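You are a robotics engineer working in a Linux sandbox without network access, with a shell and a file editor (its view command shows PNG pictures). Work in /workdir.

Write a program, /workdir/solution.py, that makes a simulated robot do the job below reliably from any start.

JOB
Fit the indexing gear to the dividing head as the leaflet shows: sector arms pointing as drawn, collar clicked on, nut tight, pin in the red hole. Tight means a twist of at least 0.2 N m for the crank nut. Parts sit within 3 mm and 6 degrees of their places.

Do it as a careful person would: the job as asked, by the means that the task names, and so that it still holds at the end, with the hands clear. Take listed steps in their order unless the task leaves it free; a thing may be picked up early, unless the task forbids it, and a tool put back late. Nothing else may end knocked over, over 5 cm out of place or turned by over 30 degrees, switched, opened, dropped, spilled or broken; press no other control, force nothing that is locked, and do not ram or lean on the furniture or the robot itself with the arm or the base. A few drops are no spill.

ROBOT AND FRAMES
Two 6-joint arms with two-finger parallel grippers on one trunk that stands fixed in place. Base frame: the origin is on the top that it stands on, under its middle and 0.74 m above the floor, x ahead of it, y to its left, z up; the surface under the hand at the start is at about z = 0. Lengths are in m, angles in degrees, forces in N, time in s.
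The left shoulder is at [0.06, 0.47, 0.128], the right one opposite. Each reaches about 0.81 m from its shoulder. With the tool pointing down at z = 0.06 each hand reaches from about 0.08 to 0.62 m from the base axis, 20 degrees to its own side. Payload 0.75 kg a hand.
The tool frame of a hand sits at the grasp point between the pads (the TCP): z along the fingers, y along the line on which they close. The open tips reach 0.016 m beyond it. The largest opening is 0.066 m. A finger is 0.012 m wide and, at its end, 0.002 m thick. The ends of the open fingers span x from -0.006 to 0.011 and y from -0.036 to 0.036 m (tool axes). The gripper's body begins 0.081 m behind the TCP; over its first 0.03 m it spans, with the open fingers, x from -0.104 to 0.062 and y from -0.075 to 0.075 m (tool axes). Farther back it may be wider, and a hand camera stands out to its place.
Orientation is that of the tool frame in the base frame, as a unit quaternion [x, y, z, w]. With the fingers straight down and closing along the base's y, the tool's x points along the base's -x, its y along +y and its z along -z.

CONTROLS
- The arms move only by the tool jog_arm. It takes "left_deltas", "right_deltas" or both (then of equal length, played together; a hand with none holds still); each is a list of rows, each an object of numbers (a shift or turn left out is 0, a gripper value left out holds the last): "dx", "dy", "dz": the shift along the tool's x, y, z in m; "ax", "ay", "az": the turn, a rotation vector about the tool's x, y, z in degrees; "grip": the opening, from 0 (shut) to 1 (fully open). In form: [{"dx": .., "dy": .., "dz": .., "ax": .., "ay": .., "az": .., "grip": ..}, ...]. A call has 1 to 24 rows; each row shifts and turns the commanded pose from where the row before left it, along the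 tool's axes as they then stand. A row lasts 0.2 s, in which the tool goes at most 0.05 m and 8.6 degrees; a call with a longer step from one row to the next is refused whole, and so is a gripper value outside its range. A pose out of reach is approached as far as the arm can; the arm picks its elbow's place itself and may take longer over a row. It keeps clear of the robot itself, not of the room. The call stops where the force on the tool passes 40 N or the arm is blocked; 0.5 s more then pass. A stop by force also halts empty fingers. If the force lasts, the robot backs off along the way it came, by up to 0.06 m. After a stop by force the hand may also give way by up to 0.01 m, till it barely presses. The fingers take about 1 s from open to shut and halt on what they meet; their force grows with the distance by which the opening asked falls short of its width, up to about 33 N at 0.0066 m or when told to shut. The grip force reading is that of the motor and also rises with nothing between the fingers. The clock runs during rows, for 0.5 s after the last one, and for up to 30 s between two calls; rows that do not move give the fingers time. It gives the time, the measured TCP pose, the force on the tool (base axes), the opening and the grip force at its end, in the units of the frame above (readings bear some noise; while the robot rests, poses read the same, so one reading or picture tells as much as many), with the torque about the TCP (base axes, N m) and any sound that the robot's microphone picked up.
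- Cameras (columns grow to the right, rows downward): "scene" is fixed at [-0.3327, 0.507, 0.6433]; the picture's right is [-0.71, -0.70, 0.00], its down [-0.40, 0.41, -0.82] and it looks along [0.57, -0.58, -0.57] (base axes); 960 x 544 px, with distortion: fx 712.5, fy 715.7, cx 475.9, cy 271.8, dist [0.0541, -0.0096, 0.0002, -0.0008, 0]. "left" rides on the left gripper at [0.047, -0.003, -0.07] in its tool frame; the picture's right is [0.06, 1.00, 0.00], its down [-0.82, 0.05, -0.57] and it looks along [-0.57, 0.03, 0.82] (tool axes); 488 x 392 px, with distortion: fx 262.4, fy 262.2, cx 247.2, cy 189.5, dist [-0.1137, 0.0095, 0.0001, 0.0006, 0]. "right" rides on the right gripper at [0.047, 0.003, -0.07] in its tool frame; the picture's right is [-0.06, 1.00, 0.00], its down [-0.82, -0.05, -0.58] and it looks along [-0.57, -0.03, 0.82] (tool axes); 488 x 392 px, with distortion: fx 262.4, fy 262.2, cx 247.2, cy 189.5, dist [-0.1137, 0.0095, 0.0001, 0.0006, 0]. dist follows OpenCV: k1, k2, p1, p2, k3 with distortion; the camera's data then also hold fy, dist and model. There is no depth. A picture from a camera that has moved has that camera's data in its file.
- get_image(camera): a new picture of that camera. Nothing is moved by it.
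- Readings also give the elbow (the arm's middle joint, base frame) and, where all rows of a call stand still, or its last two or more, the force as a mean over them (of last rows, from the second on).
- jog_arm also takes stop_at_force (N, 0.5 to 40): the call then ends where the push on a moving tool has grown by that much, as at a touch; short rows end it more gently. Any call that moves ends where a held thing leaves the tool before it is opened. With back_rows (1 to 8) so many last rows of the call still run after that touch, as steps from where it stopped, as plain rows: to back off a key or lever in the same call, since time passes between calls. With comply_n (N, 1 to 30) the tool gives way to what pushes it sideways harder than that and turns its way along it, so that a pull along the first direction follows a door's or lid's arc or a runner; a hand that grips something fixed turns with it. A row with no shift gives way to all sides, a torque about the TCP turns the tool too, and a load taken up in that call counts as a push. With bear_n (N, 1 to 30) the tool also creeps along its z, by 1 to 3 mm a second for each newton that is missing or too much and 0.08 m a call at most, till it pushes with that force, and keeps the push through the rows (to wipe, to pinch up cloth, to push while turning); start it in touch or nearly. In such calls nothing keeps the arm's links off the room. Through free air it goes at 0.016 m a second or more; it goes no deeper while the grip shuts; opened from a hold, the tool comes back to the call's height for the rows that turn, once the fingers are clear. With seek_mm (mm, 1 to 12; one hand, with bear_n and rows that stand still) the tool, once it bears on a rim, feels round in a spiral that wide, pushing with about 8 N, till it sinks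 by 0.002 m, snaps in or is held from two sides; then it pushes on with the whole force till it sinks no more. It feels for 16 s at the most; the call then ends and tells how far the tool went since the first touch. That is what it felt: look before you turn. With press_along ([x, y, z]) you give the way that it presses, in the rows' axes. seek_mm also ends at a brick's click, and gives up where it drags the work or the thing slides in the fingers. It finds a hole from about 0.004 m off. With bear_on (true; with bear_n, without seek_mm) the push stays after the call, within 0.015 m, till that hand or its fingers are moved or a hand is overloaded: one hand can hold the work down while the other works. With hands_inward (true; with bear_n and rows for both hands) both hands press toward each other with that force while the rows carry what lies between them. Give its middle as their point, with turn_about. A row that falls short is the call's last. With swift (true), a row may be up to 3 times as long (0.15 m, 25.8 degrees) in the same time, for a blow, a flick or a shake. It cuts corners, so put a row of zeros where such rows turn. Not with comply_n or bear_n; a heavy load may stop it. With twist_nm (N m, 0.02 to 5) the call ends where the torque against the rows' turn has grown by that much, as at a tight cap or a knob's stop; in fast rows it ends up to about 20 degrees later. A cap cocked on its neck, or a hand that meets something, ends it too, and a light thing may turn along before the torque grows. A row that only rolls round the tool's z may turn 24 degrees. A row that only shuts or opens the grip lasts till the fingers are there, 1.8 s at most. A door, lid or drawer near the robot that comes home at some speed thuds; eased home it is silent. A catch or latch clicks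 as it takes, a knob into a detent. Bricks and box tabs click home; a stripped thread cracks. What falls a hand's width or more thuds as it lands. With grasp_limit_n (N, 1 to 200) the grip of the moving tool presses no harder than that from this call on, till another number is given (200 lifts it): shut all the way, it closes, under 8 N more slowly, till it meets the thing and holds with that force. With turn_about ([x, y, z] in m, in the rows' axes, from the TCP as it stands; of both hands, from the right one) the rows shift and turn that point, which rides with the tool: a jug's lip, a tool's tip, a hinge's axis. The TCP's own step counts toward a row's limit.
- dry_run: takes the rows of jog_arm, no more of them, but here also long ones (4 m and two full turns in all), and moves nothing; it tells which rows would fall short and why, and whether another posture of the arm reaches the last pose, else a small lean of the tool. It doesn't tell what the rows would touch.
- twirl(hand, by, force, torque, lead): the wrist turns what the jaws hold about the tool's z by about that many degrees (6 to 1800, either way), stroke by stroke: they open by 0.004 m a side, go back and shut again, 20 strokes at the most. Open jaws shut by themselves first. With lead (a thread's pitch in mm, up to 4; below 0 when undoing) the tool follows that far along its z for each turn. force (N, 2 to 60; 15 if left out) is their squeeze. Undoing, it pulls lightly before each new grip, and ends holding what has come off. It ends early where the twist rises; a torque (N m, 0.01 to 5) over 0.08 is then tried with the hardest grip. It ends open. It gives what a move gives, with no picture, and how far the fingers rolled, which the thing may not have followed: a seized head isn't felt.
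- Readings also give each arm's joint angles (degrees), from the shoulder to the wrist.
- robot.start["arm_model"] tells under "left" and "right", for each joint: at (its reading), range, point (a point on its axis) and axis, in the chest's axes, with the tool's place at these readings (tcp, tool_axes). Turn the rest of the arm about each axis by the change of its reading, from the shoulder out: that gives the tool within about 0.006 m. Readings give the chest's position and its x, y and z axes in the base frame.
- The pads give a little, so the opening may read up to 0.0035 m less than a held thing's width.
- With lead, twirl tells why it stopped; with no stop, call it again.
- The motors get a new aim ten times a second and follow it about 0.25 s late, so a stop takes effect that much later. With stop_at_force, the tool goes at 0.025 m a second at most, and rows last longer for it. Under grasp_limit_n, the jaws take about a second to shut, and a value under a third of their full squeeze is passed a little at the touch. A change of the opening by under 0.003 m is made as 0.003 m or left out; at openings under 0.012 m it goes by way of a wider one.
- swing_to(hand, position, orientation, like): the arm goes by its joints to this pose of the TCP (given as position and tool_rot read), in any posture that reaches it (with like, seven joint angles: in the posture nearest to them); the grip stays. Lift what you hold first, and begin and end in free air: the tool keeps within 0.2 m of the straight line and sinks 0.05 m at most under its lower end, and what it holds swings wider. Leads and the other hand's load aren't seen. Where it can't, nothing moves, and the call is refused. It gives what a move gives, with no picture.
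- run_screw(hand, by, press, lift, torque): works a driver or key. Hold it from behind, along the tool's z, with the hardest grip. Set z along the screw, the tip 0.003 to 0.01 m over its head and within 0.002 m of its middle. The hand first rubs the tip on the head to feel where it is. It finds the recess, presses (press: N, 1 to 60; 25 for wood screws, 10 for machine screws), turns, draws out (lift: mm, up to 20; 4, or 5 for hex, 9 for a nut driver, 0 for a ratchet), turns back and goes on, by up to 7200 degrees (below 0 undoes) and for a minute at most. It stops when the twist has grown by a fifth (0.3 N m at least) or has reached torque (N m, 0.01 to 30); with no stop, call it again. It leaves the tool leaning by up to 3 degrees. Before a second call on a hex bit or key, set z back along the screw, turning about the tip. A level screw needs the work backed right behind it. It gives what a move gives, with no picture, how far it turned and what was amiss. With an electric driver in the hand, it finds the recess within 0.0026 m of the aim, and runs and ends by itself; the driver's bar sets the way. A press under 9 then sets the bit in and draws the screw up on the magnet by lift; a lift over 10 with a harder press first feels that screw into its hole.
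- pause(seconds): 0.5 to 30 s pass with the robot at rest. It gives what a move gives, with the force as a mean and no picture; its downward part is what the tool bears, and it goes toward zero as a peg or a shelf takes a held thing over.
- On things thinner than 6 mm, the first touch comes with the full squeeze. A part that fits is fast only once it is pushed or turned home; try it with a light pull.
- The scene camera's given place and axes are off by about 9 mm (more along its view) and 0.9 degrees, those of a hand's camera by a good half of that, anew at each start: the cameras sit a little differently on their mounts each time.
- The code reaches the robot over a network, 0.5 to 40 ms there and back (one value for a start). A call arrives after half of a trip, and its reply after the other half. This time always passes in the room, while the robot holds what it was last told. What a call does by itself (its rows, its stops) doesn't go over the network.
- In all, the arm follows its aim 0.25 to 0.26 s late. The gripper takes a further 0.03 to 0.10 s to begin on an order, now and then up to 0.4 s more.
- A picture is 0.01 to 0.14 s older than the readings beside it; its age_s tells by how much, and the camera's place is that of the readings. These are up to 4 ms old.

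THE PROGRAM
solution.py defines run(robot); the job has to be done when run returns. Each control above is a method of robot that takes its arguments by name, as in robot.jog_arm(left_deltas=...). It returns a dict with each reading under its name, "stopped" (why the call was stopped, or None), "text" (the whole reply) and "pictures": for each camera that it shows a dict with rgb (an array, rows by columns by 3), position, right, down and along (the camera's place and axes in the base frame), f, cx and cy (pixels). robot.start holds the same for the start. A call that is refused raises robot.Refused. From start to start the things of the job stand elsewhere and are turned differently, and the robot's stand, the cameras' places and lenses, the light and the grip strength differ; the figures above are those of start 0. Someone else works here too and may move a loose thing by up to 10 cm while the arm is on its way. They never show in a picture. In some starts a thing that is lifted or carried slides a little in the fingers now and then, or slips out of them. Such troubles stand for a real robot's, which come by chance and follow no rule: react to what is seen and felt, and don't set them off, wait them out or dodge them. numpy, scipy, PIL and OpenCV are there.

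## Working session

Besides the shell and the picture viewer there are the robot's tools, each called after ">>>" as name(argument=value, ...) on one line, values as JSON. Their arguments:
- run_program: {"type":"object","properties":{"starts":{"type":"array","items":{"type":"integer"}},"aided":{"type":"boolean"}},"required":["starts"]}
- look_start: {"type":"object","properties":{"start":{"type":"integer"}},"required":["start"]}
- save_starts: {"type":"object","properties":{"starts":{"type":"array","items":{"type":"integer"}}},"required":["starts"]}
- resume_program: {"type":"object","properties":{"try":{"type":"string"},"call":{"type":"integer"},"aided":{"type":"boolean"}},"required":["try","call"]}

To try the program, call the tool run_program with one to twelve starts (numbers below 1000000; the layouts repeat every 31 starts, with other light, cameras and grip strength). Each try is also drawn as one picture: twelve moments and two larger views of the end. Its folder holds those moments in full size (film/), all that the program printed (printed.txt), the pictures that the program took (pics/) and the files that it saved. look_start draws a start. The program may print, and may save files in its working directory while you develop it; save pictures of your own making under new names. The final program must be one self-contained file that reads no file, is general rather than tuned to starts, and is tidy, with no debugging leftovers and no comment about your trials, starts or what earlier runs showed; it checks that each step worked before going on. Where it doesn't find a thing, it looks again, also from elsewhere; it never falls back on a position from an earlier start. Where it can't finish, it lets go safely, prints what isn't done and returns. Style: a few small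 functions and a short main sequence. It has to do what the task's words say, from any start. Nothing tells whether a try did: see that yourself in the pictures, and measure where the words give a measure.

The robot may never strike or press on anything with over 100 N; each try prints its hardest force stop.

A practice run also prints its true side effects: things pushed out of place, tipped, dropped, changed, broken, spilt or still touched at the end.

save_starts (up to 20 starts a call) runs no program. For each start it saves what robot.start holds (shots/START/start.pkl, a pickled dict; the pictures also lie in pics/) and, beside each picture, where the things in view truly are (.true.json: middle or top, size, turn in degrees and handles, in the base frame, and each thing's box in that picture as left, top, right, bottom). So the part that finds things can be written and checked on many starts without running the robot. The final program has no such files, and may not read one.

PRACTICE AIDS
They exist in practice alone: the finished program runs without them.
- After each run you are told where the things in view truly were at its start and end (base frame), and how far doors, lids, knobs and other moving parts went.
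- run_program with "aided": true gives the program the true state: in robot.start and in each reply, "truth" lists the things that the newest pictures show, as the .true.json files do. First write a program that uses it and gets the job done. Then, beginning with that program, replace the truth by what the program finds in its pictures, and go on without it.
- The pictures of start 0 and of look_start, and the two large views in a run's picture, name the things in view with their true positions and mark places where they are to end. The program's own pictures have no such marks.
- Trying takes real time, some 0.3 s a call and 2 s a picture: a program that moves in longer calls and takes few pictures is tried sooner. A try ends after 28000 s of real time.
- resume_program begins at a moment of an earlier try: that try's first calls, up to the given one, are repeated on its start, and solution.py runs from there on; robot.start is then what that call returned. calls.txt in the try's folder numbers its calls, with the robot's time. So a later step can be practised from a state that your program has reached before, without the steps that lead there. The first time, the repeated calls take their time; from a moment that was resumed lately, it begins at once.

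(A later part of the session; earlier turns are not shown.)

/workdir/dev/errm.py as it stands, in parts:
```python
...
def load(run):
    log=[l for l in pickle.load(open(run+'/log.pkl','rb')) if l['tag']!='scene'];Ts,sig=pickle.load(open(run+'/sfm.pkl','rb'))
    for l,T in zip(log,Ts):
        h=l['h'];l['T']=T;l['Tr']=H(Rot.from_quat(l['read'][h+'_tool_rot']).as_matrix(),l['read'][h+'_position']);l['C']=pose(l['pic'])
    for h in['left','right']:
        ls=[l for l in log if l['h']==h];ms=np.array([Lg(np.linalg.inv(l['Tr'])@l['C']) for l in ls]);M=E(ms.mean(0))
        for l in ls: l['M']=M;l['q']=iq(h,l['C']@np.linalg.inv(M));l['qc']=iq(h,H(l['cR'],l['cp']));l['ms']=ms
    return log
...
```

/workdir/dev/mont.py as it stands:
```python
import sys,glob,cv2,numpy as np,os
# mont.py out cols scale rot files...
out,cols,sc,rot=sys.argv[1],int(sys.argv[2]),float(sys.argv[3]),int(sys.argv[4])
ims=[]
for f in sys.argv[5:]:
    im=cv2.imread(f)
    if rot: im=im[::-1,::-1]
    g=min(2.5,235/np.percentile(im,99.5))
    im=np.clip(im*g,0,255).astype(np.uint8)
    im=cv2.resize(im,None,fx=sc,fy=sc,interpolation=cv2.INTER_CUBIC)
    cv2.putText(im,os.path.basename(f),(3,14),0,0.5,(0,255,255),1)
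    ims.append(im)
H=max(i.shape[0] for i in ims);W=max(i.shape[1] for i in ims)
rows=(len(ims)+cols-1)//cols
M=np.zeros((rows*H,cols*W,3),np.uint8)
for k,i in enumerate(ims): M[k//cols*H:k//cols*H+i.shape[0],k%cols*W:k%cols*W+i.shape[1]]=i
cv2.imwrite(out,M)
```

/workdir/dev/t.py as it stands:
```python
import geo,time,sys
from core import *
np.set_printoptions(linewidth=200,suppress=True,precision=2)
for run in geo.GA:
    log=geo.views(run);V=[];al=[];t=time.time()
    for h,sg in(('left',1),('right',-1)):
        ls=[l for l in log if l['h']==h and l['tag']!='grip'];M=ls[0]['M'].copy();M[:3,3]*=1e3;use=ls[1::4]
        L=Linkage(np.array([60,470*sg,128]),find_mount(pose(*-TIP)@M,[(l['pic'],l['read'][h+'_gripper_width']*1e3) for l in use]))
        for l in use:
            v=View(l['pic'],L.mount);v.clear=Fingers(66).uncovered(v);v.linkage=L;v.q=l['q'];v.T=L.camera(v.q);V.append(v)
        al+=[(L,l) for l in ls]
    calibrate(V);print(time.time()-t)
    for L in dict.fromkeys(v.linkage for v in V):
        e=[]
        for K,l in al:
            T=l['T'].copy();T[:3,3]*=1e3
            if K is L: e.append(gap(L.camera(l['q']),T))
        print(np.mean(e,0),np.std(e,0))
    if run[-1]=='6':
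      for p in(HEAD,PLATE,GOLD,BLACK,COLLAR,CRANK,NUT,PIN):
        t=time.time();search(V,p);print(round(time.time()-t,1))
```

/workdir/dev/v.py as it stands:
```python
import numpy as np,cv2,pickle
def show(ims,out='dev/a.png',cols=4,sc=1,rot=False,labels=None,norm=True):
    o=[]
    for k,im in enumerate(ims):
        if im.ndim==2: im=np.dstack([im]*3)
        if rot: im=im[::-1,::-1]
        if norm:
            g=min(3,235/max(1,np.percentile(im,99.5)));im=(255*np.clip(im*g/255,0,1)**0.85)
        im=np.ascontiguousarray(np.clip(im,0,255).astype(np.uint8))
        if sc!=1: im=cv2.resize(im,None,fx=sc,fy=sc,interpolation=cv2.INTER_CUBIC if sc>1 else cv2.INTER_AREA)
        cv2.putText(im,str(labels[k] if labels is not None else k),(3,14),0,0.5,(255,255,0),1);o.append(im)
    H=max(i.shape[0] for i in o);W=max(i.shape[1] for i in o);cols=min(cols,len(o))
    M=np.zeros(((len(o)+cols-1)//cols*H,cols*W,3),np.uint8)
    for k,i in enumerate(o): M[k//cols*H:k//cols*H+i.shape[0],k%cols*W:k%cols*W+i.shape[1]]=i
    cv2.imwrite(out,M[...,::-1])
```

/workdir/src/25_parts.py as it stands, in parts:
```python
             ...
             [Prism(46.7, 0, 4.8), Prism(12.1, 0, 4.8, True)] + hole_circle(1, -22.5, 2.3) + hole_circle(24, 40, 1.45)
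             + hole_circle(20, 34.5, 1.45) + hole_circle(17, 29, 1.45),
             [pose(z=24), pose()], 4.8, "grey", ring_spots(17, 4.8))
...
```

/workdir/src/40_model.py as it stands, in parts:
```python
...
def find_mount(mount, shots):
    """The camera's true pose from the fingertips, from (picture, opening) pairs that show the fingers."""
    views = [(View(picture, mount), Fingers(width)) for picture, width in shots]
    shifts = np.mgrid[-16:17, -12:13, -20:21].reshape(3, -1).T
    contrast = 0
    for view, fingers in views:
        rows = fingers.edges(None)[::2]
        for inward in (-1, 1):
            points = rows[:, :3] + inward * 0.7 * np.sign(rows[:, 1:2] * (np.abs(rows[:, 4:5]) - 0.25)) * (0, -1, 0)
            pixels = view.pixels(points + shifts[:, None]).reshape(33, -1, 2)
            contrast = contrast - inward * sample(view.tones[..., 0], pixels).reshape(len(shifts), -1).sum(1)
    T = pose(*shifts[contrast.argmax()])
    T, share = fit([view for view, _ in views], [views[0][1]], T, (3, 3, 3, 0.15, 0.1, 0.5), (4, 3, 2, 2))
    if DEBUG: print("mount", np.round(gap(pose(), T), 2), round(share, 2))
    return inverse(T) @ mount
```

View /workdir/start0/pics/000_scene.png

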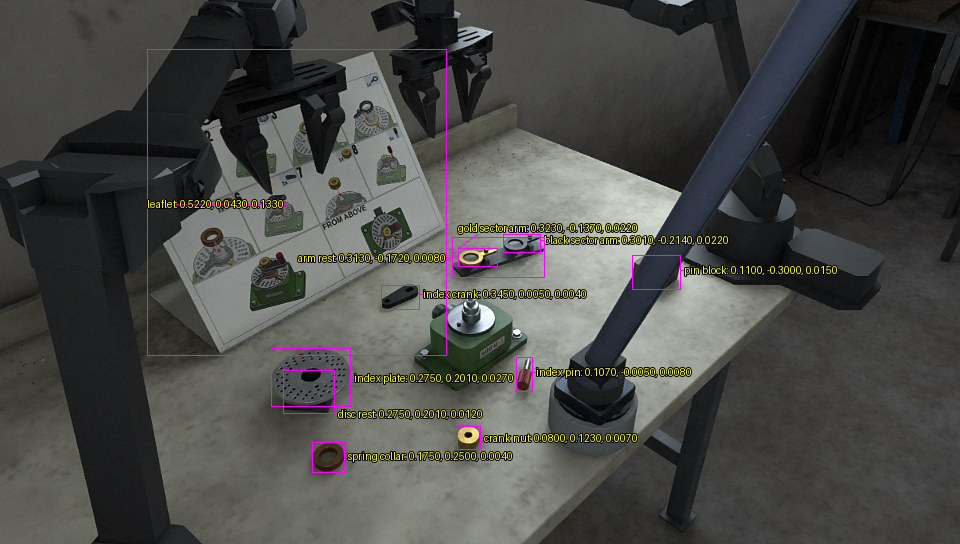

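```bash
cd /workdir && cat dev/errm.py dev/dims.py dev/lib0.py; cat solution.py | head -120; ls runs/005_start0/pics | head -50
```

```text
import sys,numpy as np,pickle
from scipy.spatial.transform import Rotation as Rot
from scipy.optimize import least_squares
from lib0 import ik,Rz,Ry
from sfm import pose
np.set_printoptions(linewidth=200,suppress=True,precision=2)
def H(R=np.eye(3),t=(0,0,0)):
    T=np.eye(4);T[:3,:3]=R;T[:3,3]=t;return T
def E(d): return H(Rot.from_rotvec(np.radians(d[3:])).as_matrix(),np.array(d[:3])*1e-3)
def Lg(T): return np.r_[T[:3,3]*1e3,np.degrees(Rot.from_matrix(T[:3,:3]).as_rotvec())]
def frames(h,q):
    s=-1 if h=='left' else 1
    F=[H(Rz(q[0]),[0.06,-s*0.47,0.128])]
    for R,t in[(Ry(q[1]),[0,0,0]),(Ry(q[2]),[0.0595,0,0.3]),(Rz(q[3]),[0,0,0.2]),(Ry(q[4]),[0,0,0.1]),(Rz(q[5]),[0,0,0.1997])]: F.append(F[-1]@H(R,t))
    return F
def fk(h,q): return frames(h,q)[-1]
def iq(h,T):
    s=-1 if h=='left' else 1
    return ik(h,T[:3,3],T[:3,:3])[[0,1,3,4,5,6]]*[s,1,1,s,1,s]
def load(run):
    log=[l for l in pickle.load(open(run+'/log.pkl','rb')) if l['tag']!='scene'];Ts,sig=pickle.load(open(run+'/sfm.pkl','rb'))
    for l,T in zip(log,Ts):
        h=l['h'];l['T']=T;l['Tr']=H(Rot.from_quat(l['read'][h+'_tool_rot']).as_matrix(),l['read'][h+'_position']);l['C']=pose(l['pic'])
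    for h in['left','right']:
        ls=[l for l in log if l['h']==h];ms=np.array([Lg(np.linalg.inv(l['Tr'])@l['C']) for l in ls]);M=E(ms.mean(0))
        for l in ls: l['M']=M;l['q']=iq(h,l['C']@np.linalg.inv(M));l['qc']=iq(h,H(l['cR'],l['cp']));l['ms']=ms
    return log
if __name__=='__main__':
  for run in sys.argv[1:]:
    log=load(run);print(run,log[0]['ms'].mean(0),log[0]['ms'].std(0),log[-1]['ms'].mean(0))
    for name,feat in[('off',lambda l:[1]),('off+fr',lambda l:[1,l['qc']-l['q']])]:
        nf=len(feat(log[0]));n=6+6*nf
        def res(x):
            r=[]
            for l in log:
                p=x[4:4+n] if l['h']=='left' else x[4+n:]
                dq=sum(p[6+6*k:12+6*k]*f for k,f in enumerate(feat(l)))
                Tm=fk(l['h'],l['q']+dq)@H(t=p[:3]*1e-3)@l['M']@E([0,0,0,*p[3:6]])
                T=l['T'].copy();T[:3,3]*=1+x[3]/100;T=E([x[0],x[1],0,0,0,x[2]])@T
                r.append(np.r_[(T[:3,3]-Tm[:3,3])*1e3,3*np.degrees(Rot.from_matrix(T[:3,:3]@Tm[:3,:3].T).as_rotvec())])
            return np.array(r)
        s=least_squares(lambda x:np.r_[res(x).ravel(),x*0.01],np.zeros(4+2*n));x=s.x
        print(name,'rms',res(x).std(0)/[1,1,1,3,3,3],'gauge',x[:4]);print(x[4:].reshape(2,-1))
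import geo,json,sys,pickle,os
from core import *
from v import show
from scipy.optimize import least_squares
np.set_printoptions(linewidth=200,suppress=True,precision=2)
def getviews(run):
    log=geo.views(run);V=[]
    for h in['left','right']:
        ls=[l for l in log if l['h']==h and l['tag']!='grip'];med=np.percentile([l['pic']['rgb'][...,1] for l in ls],75,axis=0)
        clear=cv2.erode((med>0.55*np.median(med[:100])).astype(np.uint8),np.ones((11,11)),borderValue=0)
        for l in log:
            if l['h']==h:
                T=l['T'].copy();T[:3,3]*=1e3;l['v']=View(l['pic'],T);l['v'].clear=clear
    return [l for l in log if l['tag']!='grip']
def overlay(v,items,c,half=60,sc=4):
    u=v.pixels(np.array(c,float));x0,y0=int(u[0]-half),int(u[1]-half)
    im=cv2.warpAffine(v.rgb,np.array([[sc,0,-x0*sc],[0,sc,-y0*sc]],float),(int(2*half*sc),)*2,flags=cv2.INTER_CUBIC)
    im=(255*np.clip(im/np.percentile(im,99.7),0,1)**0.8).astype(np.uint8)
    for shape,T in items:
        for p in v.pixels(carry(T,visible_contour(v,shape,T,())[:,:3])): cv2.circle(im,tuple(np.int32(np.round((p-(x0,y0))*sc)).tolist()),1,(0,255,255),-1)
    return im
def dims(f,p0,sets,free=(0,1,5)):
    p=np.array(p0,float);Ts=[T for _,T in sets];nf=len(free)
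    def nd(T,d):
        x=np.zeros(6);x[list(free)]=d;return nudged(T,*x)
    for reach in(5,4,3,2,2,2):
        A=[];b=[];W=[]
        for k,(vs,_) in enumerate(sets):
            T=Ts[k];sh=f(*p);shs=[f(*(p+e)) for e in np.eye(len(p))*1e-4]
            for v in vs:
                eye=carry(inverse(T),v.T[:3,3]);al=lambda s:np.vstack([q.edges(eye) for q in s]);rows=al(sh);m=~hidden(sh,rows[:,:3],eye)&v.shows(carry(T,rows[:,:3]))
                R=[al(s) for s in shs]
                if m.sum()<5 or any(len(r)!=len(rows) for r in R): continue
                e,n,off,st=nearest_edges(v,T,rows[m],reach)
                g=lambda T,r:(((v.pixels(carry(T,r[m,:3]))-e)*n).sum(1)+off)/1e-4
                J=np.zeros((m.sum(),len(p)+nf*len(sets)))
                for i,r in enumerate(R): J[:,i]=g(T,r)
                for i in range(nf): J[:,len(p)+nf*k+i]=g(nd(T,np.eye(nf)[i]*1e-4),rows)
                A.append(np.clip(J,-10,10));b.append(off);W.append(np.minimum(st/0.5,1)**2)
        A=np.vstack(A);b=np.concatenate(b);W=np.concatenate(W);d=np.zeros(A.shape[1])
        for sc in(reach,reach/2,reach/4,reach/4):
            w=W/(1+((b-A@d)/sc)**2);d=np.linalg.solve(A.T*w@A+np.eye(len(d))*1,A.T*w@b)
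        p+=d[:len(p)];Ts=[nd(T,d[len(p)+nf*k:][:nf]) for k,T in enumerate(Ts)]
    print(dict(zip(f.__code__.co_varnames,np.round(p,2).tolist())),'inl',np.mean(np.abs(b)<1).round(2),[np.round([*T[:3,3],heading(T)],1).tolist() for T in Ts])
    return f(*p),Ts
def holes(n,R,r,z): return [Prism([(R*np.cos(a),R*np.sin(a),r)],0,z,True,True) for a in np.arange(n)*2*np.pi/n]
if __name__=='__main__':
    logs=[getviews(r) for r in geo.GA];TR=[{t['name']:t for t in json.load(open(f'shots/{r[-1]}/pics/000_scene.true.json'))['things']} for r in geo.GA]
    ims=[]
    for name,off,f,p0 in[
     ('index plate',pose(),lambda R,h,r,R1,R2,R3,rh,Rd,rd:[Prism(R,0,h),Prism(r,0,h,True,True)]+holes(24,R1,rh,h)+holes(20,R2,rh,h)+holes(17,R3,rh,h)+holes(1,-Rd,rd,h),[46.5,5,11.5,40,34.5,29,1.7,22.5,2.5]),
     ('gold sector arm',pose(-13.5),lambda R,h,r,w0,w1,x1,xk,rk,hk:[Prism(R,0,h),Prism([(18,0,w0),(x1,0,w1)],0,h),Prism([(xk,0,rk)],h,hk,False,True),Prism(r,0,h,True)],[19,3,11.3,5,3,42.5,27,3.3,11]),
     ('index crank',pose(-18),lambda R,r,L,h,a,b,rp:[Prism([(0,0,R),(L,0,r)],0,h),Prism(box(-a,a,-b,b,2),0,h,True,True),Prism([(L,0,rp)],0,h,True,True)],[13,9,40,8,6.2,4.6,4]),
     ('spring collar',pose(),lambda R,h,r:[Prism(R,0,h),Prism(r,0,h,True)],[17,8,10]),
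     ('crank nut',pose(),lambda R,h,r:[Prism(R,0,h),Prism(r,0,h,True,True)],[13,14,4.3]),
     ('index pin',pose(z=7.5,rx=90)@pose(z=-26.5),lambda R,a,r,b,rt,c:[Prism(R,a,53),Prism(r,b,a),Prism(rt,c,b)],[7.5,29,3.5,7.5,1.5,0])]:
        sets=[]
        for log,tr in zip(logs,TR):
            t=tr[name];T=pose(t['centre'][0]*1e3,t['centre'][1]*1e3,t['foot_top_z'][0]*1e3,rz=t['yaw'])@off
            vs=[log[i]['v'] for i in geo.best(log,t['centre'],8,0.02)]
            T,sh=fit(vs,f(*p0)[:4],T,[5,5,.1,.1,.1,2]);sets.append((vs,T))
        print(name,end=' ');sh,Ts=dims(f,p0,sets)
    f=lambda x0,x1,y,rc,zt,Rf,zf,R1,z1,R2,z2,a,b,z3,rs,z4,xd,rd,zd:[Prism(box(-y,y,x0,x1,rc),10,zt,False,True),Prism(Rf,zt,zf),Prism(R1,zf,z1),Prism(R2,z1,z2),Prism(box(-a,a,-b,b,2.5),z2,z3),Prism(rs,z3,z4),Prism([(-xd,0,rd)],zf,zd)]
    p0=[-40,35,46,14,55,30,59,11,72,10,80,6,4.5,89,4,101,22.5,2,63]
    sets=[]
    for log in logs:
        vs=[l['v'] for l in log if l['tag']=='head'];T,sh=fit(vs,f(*p0)[1:2],pose(190,0,0,rz=-90),[10,10,10,.1,.1,.1],(20,15,10,6,4,3));print(T[:3,3],sh)
        T,sh=fit(vs,f(*p0)[:2],T,[1,1,1,.1,.1,3],(10,6,4,3));sets.append((vs,T))
    dz=sets[0][1][2,3]
    for _,T in sets:T[2,3]=0
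    for i,n in enumerate(f.__code__.co_varnames):
        if n[0]=='z':p0[i]+=dz
    sh,Ts=dims(f,p0,sets)
    pickle.dump(Ts,open('dev/headT.pkl','wb'))
    show([overlay(sets[0][0][i],[(sh,Ts[0])],carry(Ts[0],[0,0,80]),hf,sc) for i,hf,sc in[(2,64,5),(5,64,5),(4,80,4)]],cols=3,rot=True,norm=False)
import numpy as np, pickle
from scipy.spatial.transform import Rotation as Rot
DOWN=np.diag([-1.,1,-1])
def Rz(d): return Rot.from_euler('z',d,degrees=True).as_matrix()
def Ry(d): return Rot.from_euler('y',d,degrees=True).as_matrix()
def Rx(d): return Rot.from_euler('x',d,degrees=True).as_matrix()
def ik(h,p,R):
    s=-1 if h=='left' else 1
    w=np.array(p)-0.1997*R[:,2]-[0.06,-s*0.47,0.128]
    q1=np.degrees(np.arctan2(w[1],w[0]));r=np.hypot(w[0],w[1]);d=np.linalg.norm(w)
    a,b=0.30585,0.3
    c=(d*d-a*a-b*b)/(2*a*b)
    if abs(c)>1: return None
    e=np.arccos(c)
    q2=np.degrees(np.arctan2(r,w[2])-np.arctan2(b*np.sin(e),a+b*np.cos(e)))-11.226
    q4=np.degrees(e)+11.226
    q5,q6,q7=Rot.from_matrix((Rz(q1)@Ry(q2+q4)).T@R).as_euler('ZYZ',degrees=True)
    return np.array([s*q1,q2,0,q4,s*q5,q6,s*q7])
class Arm:
    def __init__(s,robot,h):
        s.r=robot;s.h=h;s.upd(robot.start);s.cp=s.p.copy();s.cR=s.R.copy()
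    def upd(s,o):
        s.o=o;s.p=np.array(o[s.h+'_position']);s.R=Rot.from_quat(o[s.h+'_tool_rot']).as_matrix()
    def grip(s,g,**kw):
        o=s.r.jog_arm(**{s.h+'_deltas':[dict(grip=g)]},**kw);s.upd(o);print('grip',g,o[s.h+'_gripper_width'],o[s.h+'_finger_force']);return o
    def go(s,p,R,**kw):
        p=np.array(p,float)
        q=ik(s.h,p,R)
        if q is None or q[3]<25 or q[5]>124 or abs(q[6])>172:
            print('unreachable',p,q);return
        rv=Rot.from_matrix(s.cR.T@R).as_rotvec()
        n=int(max(np.linalg.norm(p-s.cp)/0.04,np.degrees(np.linalg.norm(rv))/8))+1
        rows=[];Rc=s.cR
        for i in range(n):
            d=Rc.T@(p-s.cp)/n;a=np.degrees(rv)/n
            rows.append(dict(dx=d[0],dy=d[1],dz=d[2],ax=a[0],ay=a[1],az=a[2]));Rc=Rc@Rot.from_rotvec(rv/n).as_matrix()
        o=s.r.jog_arm(**{s.h+'_deltas':rows},**kw);s.upd(o);s.cp=p;s.cR=R
        print(s.h,'go',np.round(p,3),'err mm',np.round((s.p-p)*1e3,1),'rot',np.round(np.degrees(Rot.from_matrix(s.R@R.T).as_rotvec()),2),o['stopped'],o[s.h+'_wrist_force'],np.round(o[s.h+'_joint angles']-q,1))
        return o
import numpy as np, pickle
from scipy.spatial.transform import Rotation as Rot
DOWN=np.diag([-1.,1,-1])
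def Rz(d): return Rot.from_euler('z',d,degrees=True).as_matrix()
def Ry(d): return Rot.from_euler('y',d,degrees=True).as_matrix()
def Rx(d): return Rot.from_euler('x',d,degrees=True).as_matrix()
def ik(h,p,R):
    s=-1 if h=='left' else 1
    w=np.array(p)-0.1997*R[:,2]-[0.06,-s*0.47,0.128]
    q1=np.degrees(np.arctan2(w[1],w[0]));r=np.hypot(w[0],w[1]);d=np.linalg.norm(w)
    a,b=0.30585,0.3
    c=(d*d-a*a-b*b)/(2*a*b)
    if abs(c)>1: return None
    e=np.arccos(c)
    q2=np.degrees(np.arctan2(r,w[2])-np.arctan2(b*np.sin(e),a+b*np.cos(e)))-11.226
    q4=np.degrees(e)+11.226
    q5,q6,q7=Rot.from_matrix((Rz(q1)@Ry(q2+q4)).T@R).as_euler('ZYZ',degrees=True)
    return np.array([s*q1,q2,0,q4,s*q5,q6,s*q7])
class Arm:
    def __init__(s,robot,h):
        s.r=robot;s.h=h;s.upd(robot.start);s.cp=s.p.copy();s.cR=s.R.copy()
    def upd(s,o):
        s.o=o;s.p=np.array(o[s.h+'_position']);s.R=Rot.from_quat(o[s.h+'_tool_rot']).as_matrix()
    def grip(s,g,**kw):
        o=s.r.jog_arm(**{s.h+'_deltas':[dict(grip=g)]},**kw);s.upd(o);print('grip',g,o[s.h+'_gripper_width'],o[s.h+'_finger_force']);return o
    def go(s,p,R,**kw):
        p=np.array(p,float)
        q=ik(s.h,p,R)
        if q is None or q[3]<25 or q[5]>124 or abs(q[6])>172:
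            print('unreachable',p,q);return
        rv=Rot.from_matrix(s.cR.T@R).as_rotvec()
        n=int(max(np.linalg.norm(p-s.cp)/0.04,np.degrees(np.linalg.norm(rv))/8))+1
        rows=[];Rc=s.cR
        for i in range(n):
            d=Rc.T@(p-s.cp)/n;a=np.degrees(rv)/n
            rows.append(dict(dx=d[0],dy=d[1],dz=d[2],ax=a[0],ay=a[1],az=a[2]));Rc=Rc@Rot.from_rotvec(rv/n).as_matrix()
        o=s.r.jog_arm(**{s.h+'_deltas':rows},**kw);s.upd(o);s.cp=p;s.cR=R
        print(s.h,'go',np.round(p,3),'err mm',np.round((s.p-p)*1e3,1),'rot',np.round(np.degrees(Rot.from_matrix(s.R@R.T).as_rotvec()),2),o['stopped'],o[s.h+'_wrist_force'],np.round(o[s.h+'_joint angles']-q,1))
        return o
def H(R=np.eye(3),t=(0,0,0)):
    T=np.eye(4);T[:3,:3]=R;T[:3,3]=t;return T
def fk(h,q):
    s=-1 if h=='left' else 1
    F=H(Rz(q[0]),[0.06,-s*0.47,0.128])
    for R,t in[(Ry(q[1]),[0,0,0]),(Ry(q[2]),[0.0595,0,0.3]),(Rz(q[3]),[0,0,0.2]),(Ry(q[4]),[0,0,0.1]),(Rz(q[5]),[0,0,0.1997])]: F=F@H(R,t)
    return F
def iq(h,T):
    s=-1 if h=='left' else 1
    return ik(h,T[:3,3],T[:3,:3])[[0,1,3,4,5,6]]*[s,1,1,s,1,s]
def run(robot):
    global print
    pr=print
    print=lambda *a,**k:None
    L=Arm(robot,'left');R=Arm(robot,'right')
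    log=[]
    R.go([0.3,-0.35,0.25],DOWN)
    for A,sg in((L,1),(R,-1)):
        for k,p in enumerate([[0.185,0,0.17],[0.15,sg*0.25,0.1],[0.31,sg*0.0,0.1]]):
            A.go([*A.cp[:2],0.17],A.cR);A.go([*p[:2],0.17],Rz(-sg*60)@DOWN);A.go(p,A.cR)
            q0=iq(A.h,H(A.cR,A.cp))
            seq=np.r_[np.arange(0,2.5,0.5),np.arange(2.5,-2.5,-0.2),np.arange(-2.5,2.6,0.2),2.5,2.5,2.5,-1,-1,-1,-1.5,-1.5,-2.5,-2.5,2.5,2.5]
            for s in seq:
                T=fk(A.h,q0+s*np.array([0.5,1,-1,0.7,0.7,0.7]));A.go(T[:3,3],T[:3,:3])
                log.append(dict(h=A.h,k=k,s=s,qc=iq(A.h,T),q=iq(A.h,H(A.R,A.p)),q0=q0,read={k:v for k,v in A.o.items() if k not in('pictures',)}))
        A.go([*A.cp[:2],0.17],A.cR)
        A.go([0.3,sg*0.35,0.25],DOWN)
    pickle.dump(log,open('log.pkl','wb'))
000_left.json
000_left.png
000_right.json
000_right.png
000_scene.json
000_scene.png
003_left.json
003_left.png
005_left.json
005_left.png
008_left.json
008_left.png
010_left.json
010_left.png
012_left.json
012_left.png
017_right.json
017_right.png
019_right.json
019_right.png
021_right.json
021_right.png
024_right.json
024_right.png
026_right.json
026_right.png
029_right.json
029_right.png
032_right.json
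032_right.png
034_right.json
034_right.png
038_right.json
038_right.png
040_right.json
040_right.png
043_right.json
043_right.png
046_left.json
046_left.png
048_left.json
048_left.png
049_scene.json
049_scene.png
```

```bash
cd /workdir && ./py dev/mont.py dev/a.png 2 2 1 runs/005_start0/pics/024_right.png runs/005_start0/pics/026_right.png runs/005_start0/pics/019_right.png runs/005_start0/pics/008_left.png; cat dev/leaf.py; cat dev/list_truth.py; python3 -c "
import json;print(json.dumps(json.load(open('shots/0/pics/000_scene.true.json')))[:3000])"
```

```text
import json,pickle,cv2,numpy as np
def proj(c,P):
    d=P-c['position'];x=d@c['right']/(d@c['along']);y=d@c['down']/(d@c['along'])
    k1,k2,p1,p2,k3=c['dist'];r=x*x+y*y;k=1+k1*r+k2*r*r
    return np.stack([c['f']*(x*k+2*p1*x*y+p2*(r+2*x*x))+c['cx'],c['fy']*(y*k+p1*(r+2*y*y)+2*p2*x*y)+c['cy']],-1)
out=[];tops=[]
for s in range(31):
    T={}
    for c in ['scene','left','right']:
        for t in json.load(open(f'shots/{s}/pics/000_{c}.true.json'))['things']: T[t['name']]=t
    st=pickle.load(open(f'shots/{s}/start.pkl','rb'))
    l=T.get('leaflet',dict(centre=[-0.175,0.17,0.133],yaw=95))
    a=np.radians(l['yaw']);u=np.array([np.cos(a),np.sin(a),0]);b=np.array([-np.sin(a),np.cos(a),0])*0.589+[0,0,0.808]
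    U,V=np.meshgrid(np.linspace(0.04,0.16,240),np.linspace(-0.05,-0.17,240))
    P=np.array(l['centre'])+U[...,None]*u+V[...,None]*b
    c=st['pictures']['scene'];uv=proj(c,P).astype(np.float32)
    im=cv2.remap(c['rgb'],uv[...,0],uv[...,1],cv2.INTER_CUBIC);im=np.clip(im*(230/np.percentile(im,99)),0,255).astype(np.uint8)
    cv2.putText(im,str(s),(3,20),0,0.7,(255,0,0),2);out.append(im)
    Y,X=np.meshgrid(np.linspace(0.48,-0.48,480),np.linspace(0.46,-0.1,280))
    uv=proj(c,np.stack([X,Y,0*X+0.01],-1)).astype(np.float32)
    im=cv2.remap(c['rgb'],uv[...,0],uv[...,1],cv2.INTER_LINEAR);im=np.clip(im*(230/np.percentile(im,99)),0,255).astype(np.uint8)
    cv2.putText(im,str(s),(3,20),0,0.7,(255,0,0),2);tops.append(im)
out.append(out[0]*0);tops.append(tops[0]*0)
cv2.imwrite('dev/a.png',np.vstack([np.hstack(out[i:i+8]) for i in range(0,32,8)])[...,::-1])
cv2.imwrite('dev/b.png',np.vstack([np.hstack(tops[i:i+4]) for i in range(4,32,4)])[...,::-1])
import json,pickle,glob
import numpy as np
for s in range(31):
    T={}
    for c in ['scene','left','right']:
        for t in json.load(open(f'shots/{s}/pics/000_{c}.true.json'))['things']: T[t['name']]=t
    st=pickle.load(open(f'shots/{s}/start.pkl','rb'))
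    print(s, st['left_position'],st['right_position'], st['pictures']['scene']['position'], st['pictures']['scene']['f'],st['pictures']['left']['f'])
    print('   ',' | '.join(f"{n.split()[0] if 'sector' in n else n.replace('index ','')} {t['centre'][0]:.3f},{t['centre'][1]:.3f},{t['centre'][2]:.3f} y{t['yaw']:.0f} t{t['tilt']}" for n,t in T.items()))
{"time_s": 0.0, "things": [{"name": "index plate", "centre": [0.275, 0.201, 0.027], "size": [0.093, 0.093, 0.005], "yaw": -17.0, "tilt": 0, "foot_top_z": [0.024, 0.029], "box": [271, 348, 350, 406]}, {"name": "gold sector arm", "centre": [0.323, -0.137, 0.022], "size": [0.065, 0.038, 0.011], "yaw": -106.0, "tilt": 0, "foot_top_z": [0.016, 0.027], "box": [458, 248, 497, 266]}, {"name": "black sector arm", "centre": [0.301, -0.214, 0.022], "size": [0.065, 0.038, 0.011], "yaw": -106.0, "tilt": 0, "foot_top_z": [0.016, 0.027], "box": [503, 234, 540, 252]}, {"name": "index crank", "centre": [0.345, 0.005, 0.004], "size": [0.062, 0.026, 0.008], "yaw": 87.0, "tilt": 0, "foot_top_z": [0.0, 0.008], "box": [381, 285, 419, 309]}, {"name": "index pin", "centre": [0.107, -0.005, 0.008], "size": [0.015, 0.015, 0.053], "yaw": -148.0, "tilt": 90, "foot_top_z": [0.0, 0.015], "box": [516, 357, 532, 391]}, {"name": "spring collar", "centre": [0.175, 0.25, 0.004], "size": [0.034, 0.034, 0.008], "yaw": 20.0, "tilt": 0, "foot_top_z": [0.0, 0.008], "box": [312, 442, 344, 472]}, {"name": "crank nut", "centre": [0.08, 0.123, 0.007], "size": [0.026, 0.026, 0.014], "yaw": -113.0, "tilt": 0, "foot_top_z": [0.0, 0.014], "box": [457, 426, 480, 449]}, {"name": "arm rest", "centre": [0.313, -0.172, 0.008], "size": [0.15, 0.034, 0.016], "yaw": -106.0, "tilt": 0, "foot_top_z": [0.0, 0.016], "box": [452, 237, 544, 277]}, {"name": "disc rest", "centre": [0.275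, 0.201, 0.012], "size": [0.066, 0.056, 0.024], "yaw": -52.0, "tilt": 0, "foot_top_z": [0.0, 0.024], "box": [283, 370, 334, 413]}, {"name": "leaflet", "centre": [0.522, 0.043, 0.133], "size": [0.42, 0.193, 0.265], "yaw": -88.0, "tilt": 0, "foot_top_z": [0.0, 0.265], "box": [147, 49, 446, 355]}, {"name": "pin block", "centre": [0.11, -0.3, 0.015], "size": [0.05, 0.05, 0.03], "yaw": -90.0, "tilt": 0, "foot_top_z": [0.0, 0.03], "box": [632, 255, 680, 289]}]}
```

View /workdir/dev/a.png

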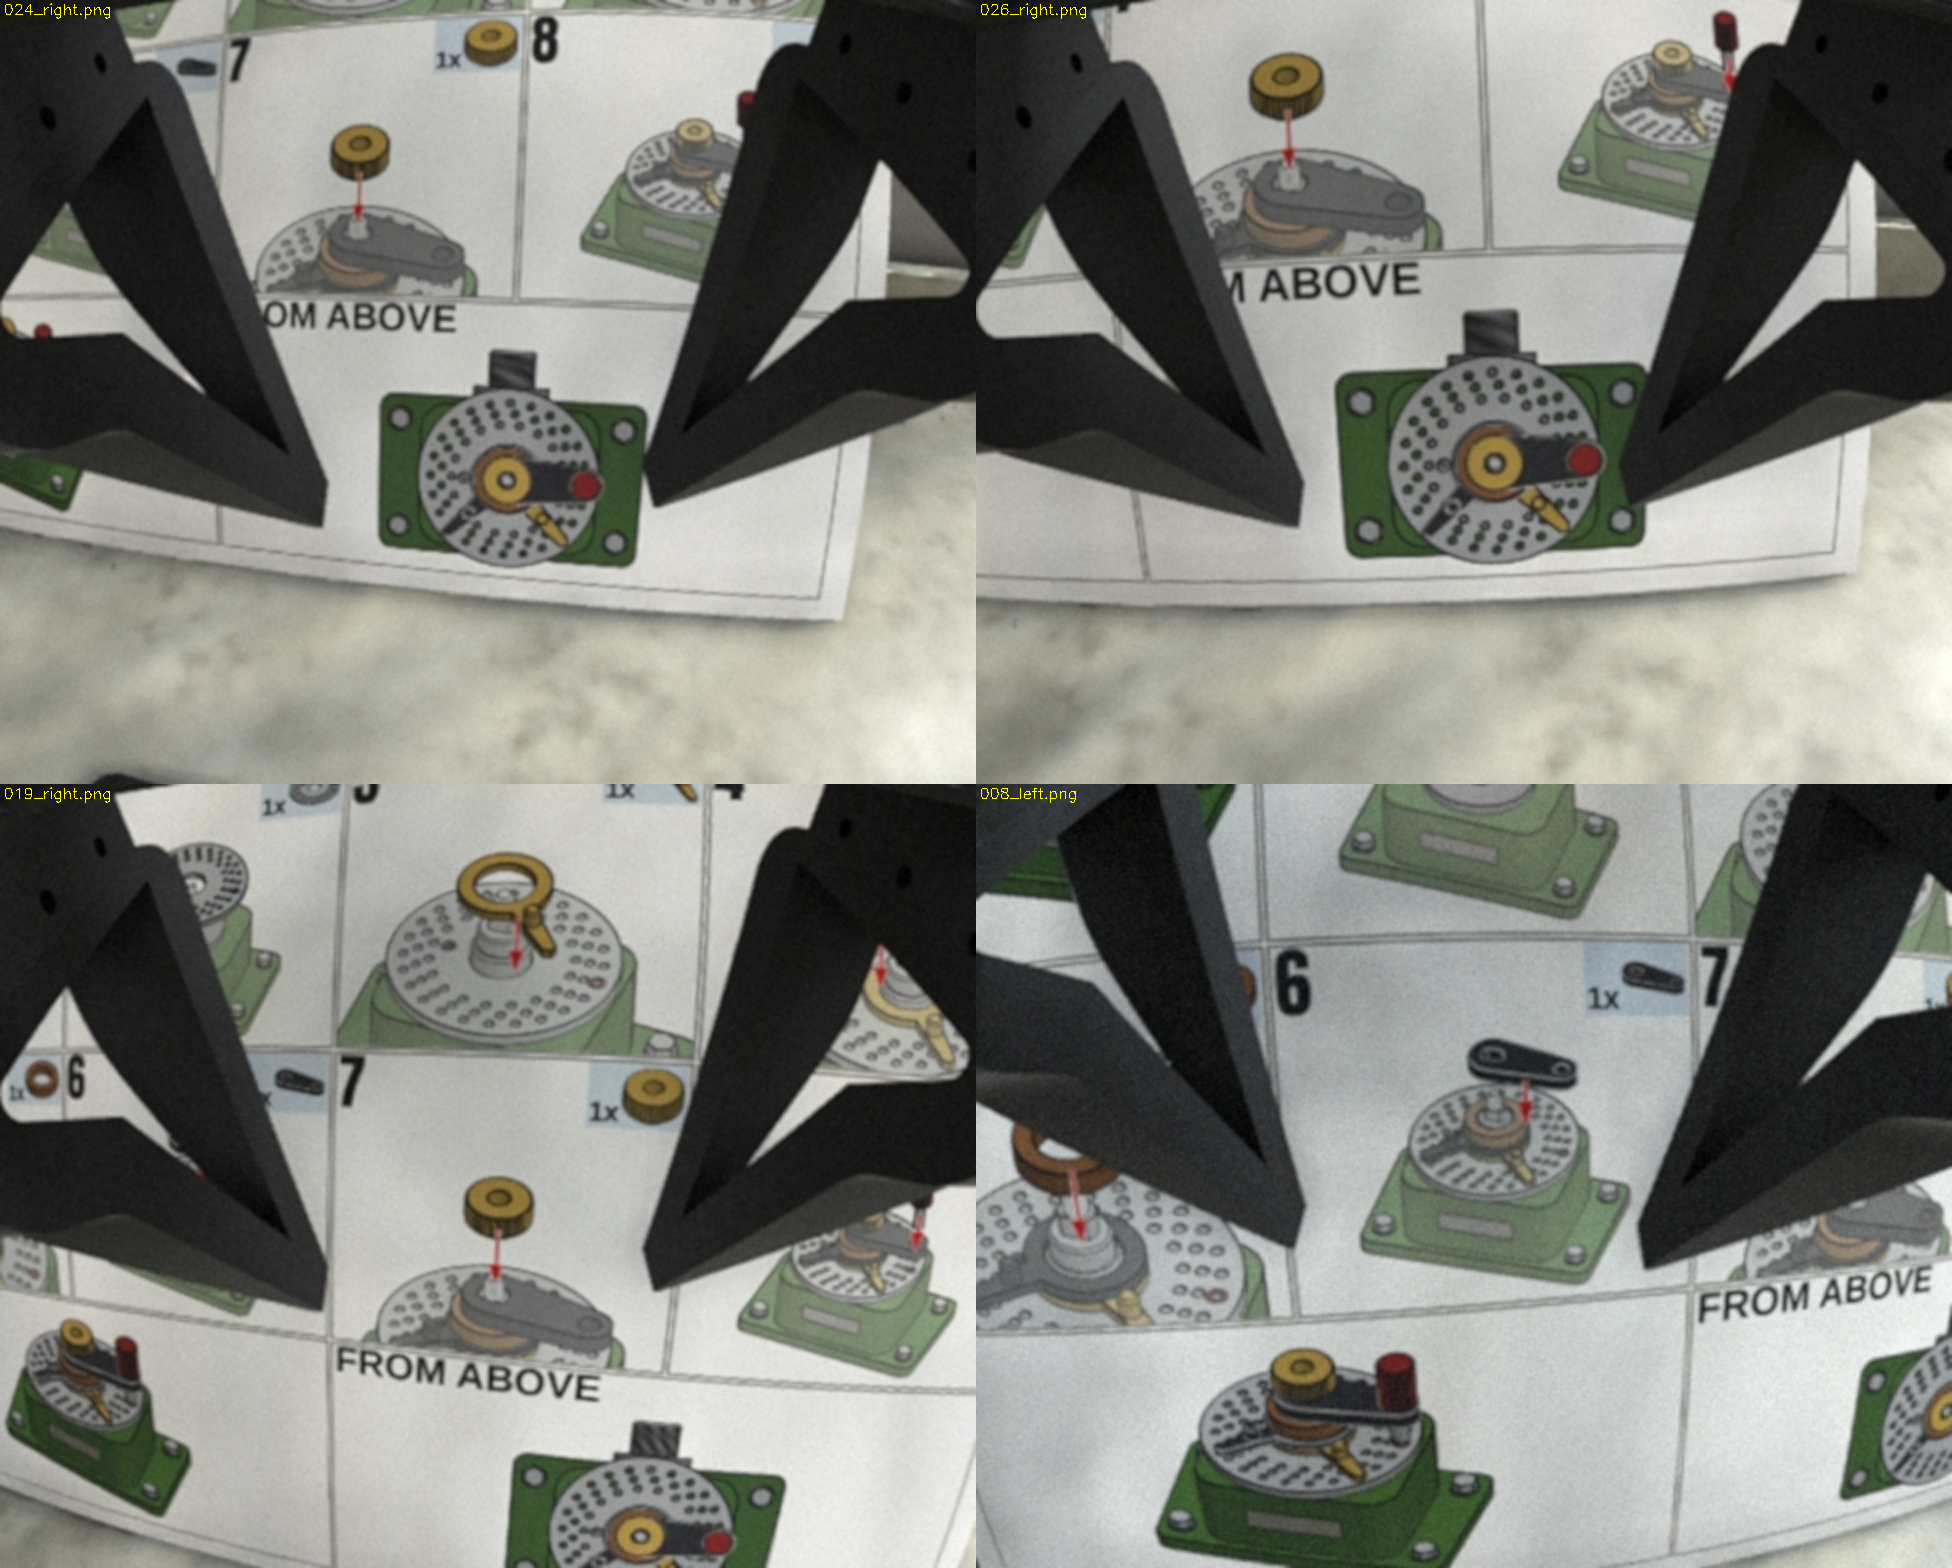

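```bash
cd /workdir && cat > dev/leaf2.py <<'E'
import json,cv2,numpy as np
from v import show
ims=[]
for n,pts in(('024',[(400,416),(623,431),(615,543),(398,524)]),('026',[(1361-976,402),(1623-976,393),(1622-976,520),(1369-976,531)])):
    c=json.load(open(f'runs/005_start0/pics/{n}_right.json'));im=cv2.imread(f'runs/005_start0/pics/{n}_right.png')[...,::-1]
    K=np.array([[c['f'],0,c['cx']],[0,c['fy'],c['cy']],[0,0,1]]);D=np.array(c['dist'],float)
    p=(np.array(pts,float)+0.5)/2-0.5;p=np.array([487,391])-p
    u=cv2.undistortPoints(p[:,None],K,D)[:,0]
    H=cv2.getPerspectiveTransform(np.float32([(-56,28),(56,28),(56,-28),(-56,-28)]),np.float32(u))
    X,Y=np.meshgrid(np.arange(-70,70,1/6),np.arange(55,-55,-1/6))
    q=np.stack([X,Y,X*0+1],-1)@H.T;q=q/q[...,2:]
    uv=cv2.projectPoints(q.reshape(-1,3),np.zeros(3),np.zeros(3),K,D)[0].reshape(*X.shape,2)
    o=cv2.remap(im,np.float32(uv),None,cv2.INTER_CUBIC)
    for a in(0,-45,-135,-130):
        cv2.line(o,(420,330),(int(420+330*np.cos(np.radians(a))),int(330-330*np.sin(np.radians(a)))),(0,255,255) if a!=-130 else (255,0,0),1)
    cv2.circle(o,(420,330),int(46.7*6),(0,255,255),1)
    ims.append(o)
show(ims,cols=2)
E
./py dev/leaf2.py
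```

```text
(no output)
```

View /workdir/dev/a.png

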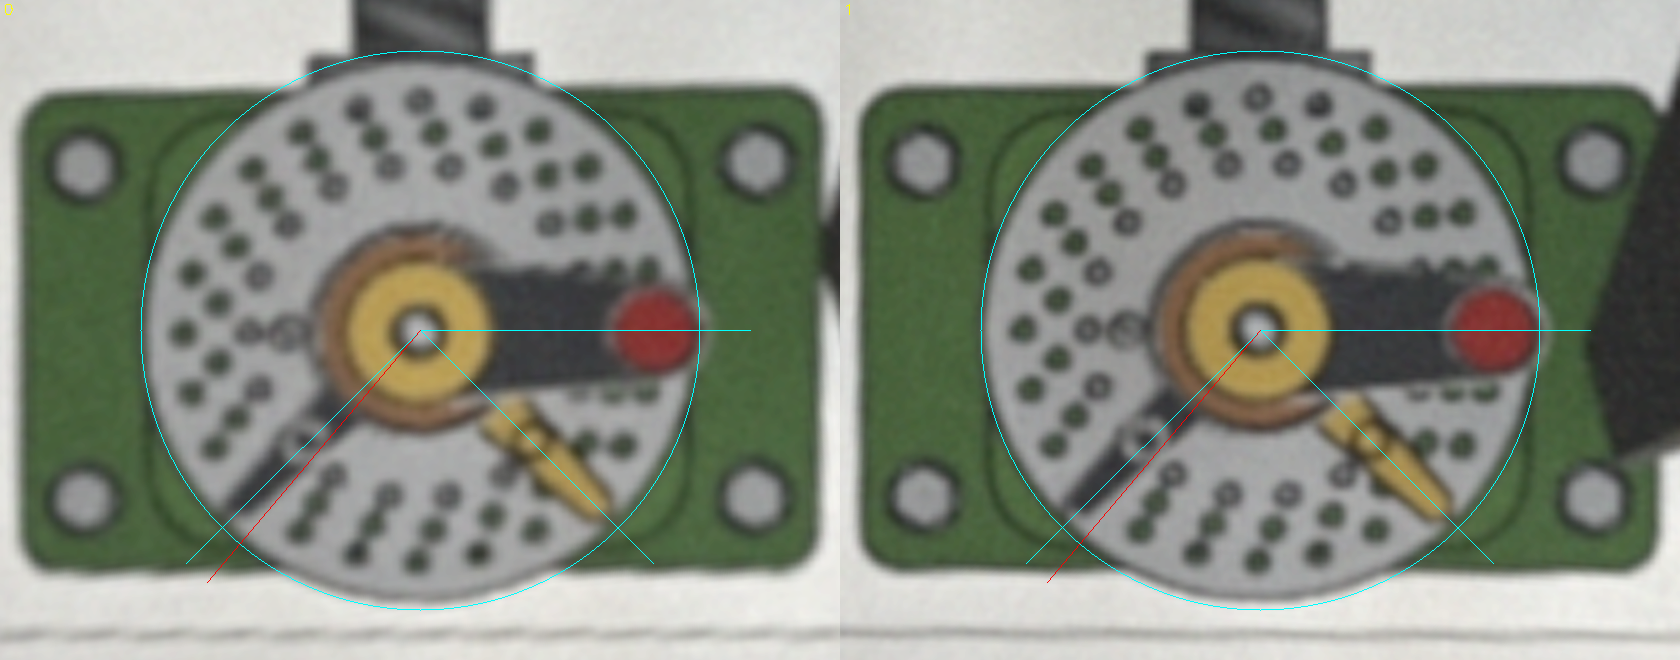

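```bash
cd /workdir && ./py dev/geo.py
```

```text
(no output)
```

View /workdir/dev/a.png

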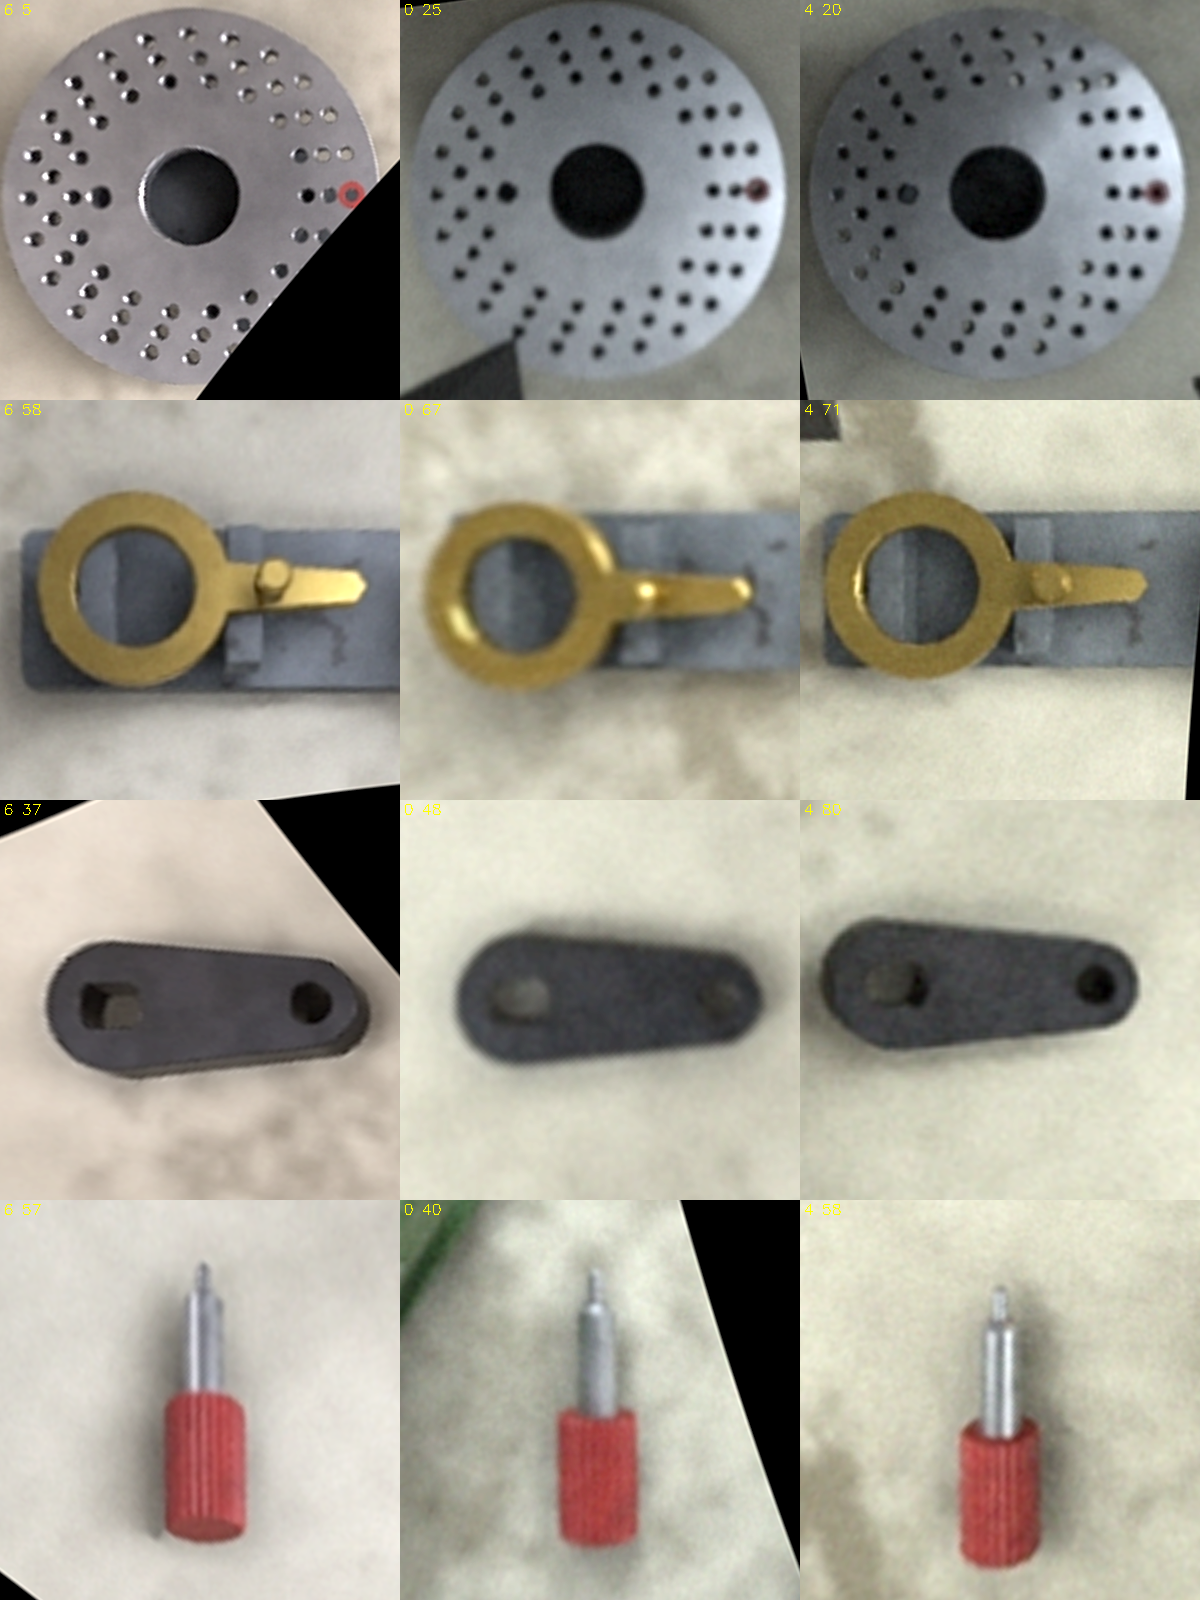

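```bash
cd /workdir && sed -i 's/hole_circle(20, 34.5, 1.45) + hole_circle(17, 29, 1.45)/hole_circle(21, 34.5, 1.45) + hole_circle(18, 29, 1.45)/' src/25_parts.py && sed -i 's/\.reshape(33, -1, 2)/.reshape(33 * 25, -1, 2)/' src/40_model.py && time ./py dev/t.py
```

```text
Traceback (most recent call last):
  File "/workdir/dev/t.py", line 8, in <module>
    L=Linkage(np.array([60,470*sg,128]),find_mount(pose(*-TIP)@M,[(l['pic'],l['read'][h+'_gripper_width']*1e3) for l in use]))
                                        ~~~~~~~~~~^^^^^^^^^^^^^^^^^^^^^^^^^^^^^^^^^^^^^^^^^^^^^^^^^^^^^^^^^^^^^^^^^^^^^^^^^^^
  File "/workdir/dev/core.py", line 476, in find_mount
    contrast = contrast - inward * sample(view.tones[..., 0], pixels).reshape(len(shifts), -1).sum(1)
                                   ~~~~~~^^^^^^^^^^^^^^^^^^^^^^^^^^^^
  File "/workdir/dev/core.py", line 200, in sample
    return cv2.remap(image, np.float32(pixels), None, cv2.INTER_LINEAR)
           ~~~~~~~~~^^^^^^^^^^^^^^^^^^^^^^^^^^^^^^^^^^^^^^^^^^^^^^^^^^^
cv2.error: OpenCV(4.12.0) /io/opencv/modules/imgproc/src/imgwarp.cpp:1713: error: (-215:Assertion failed) dst.cols < SHRT_MAX && dst.rows < SHRT_MAX && src.cols < SHRT_MAX && src.rows < SHRT_MAX in function 'remap'


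real	0m0.708s
user	0m0.692s
sys	0m0.191s
```

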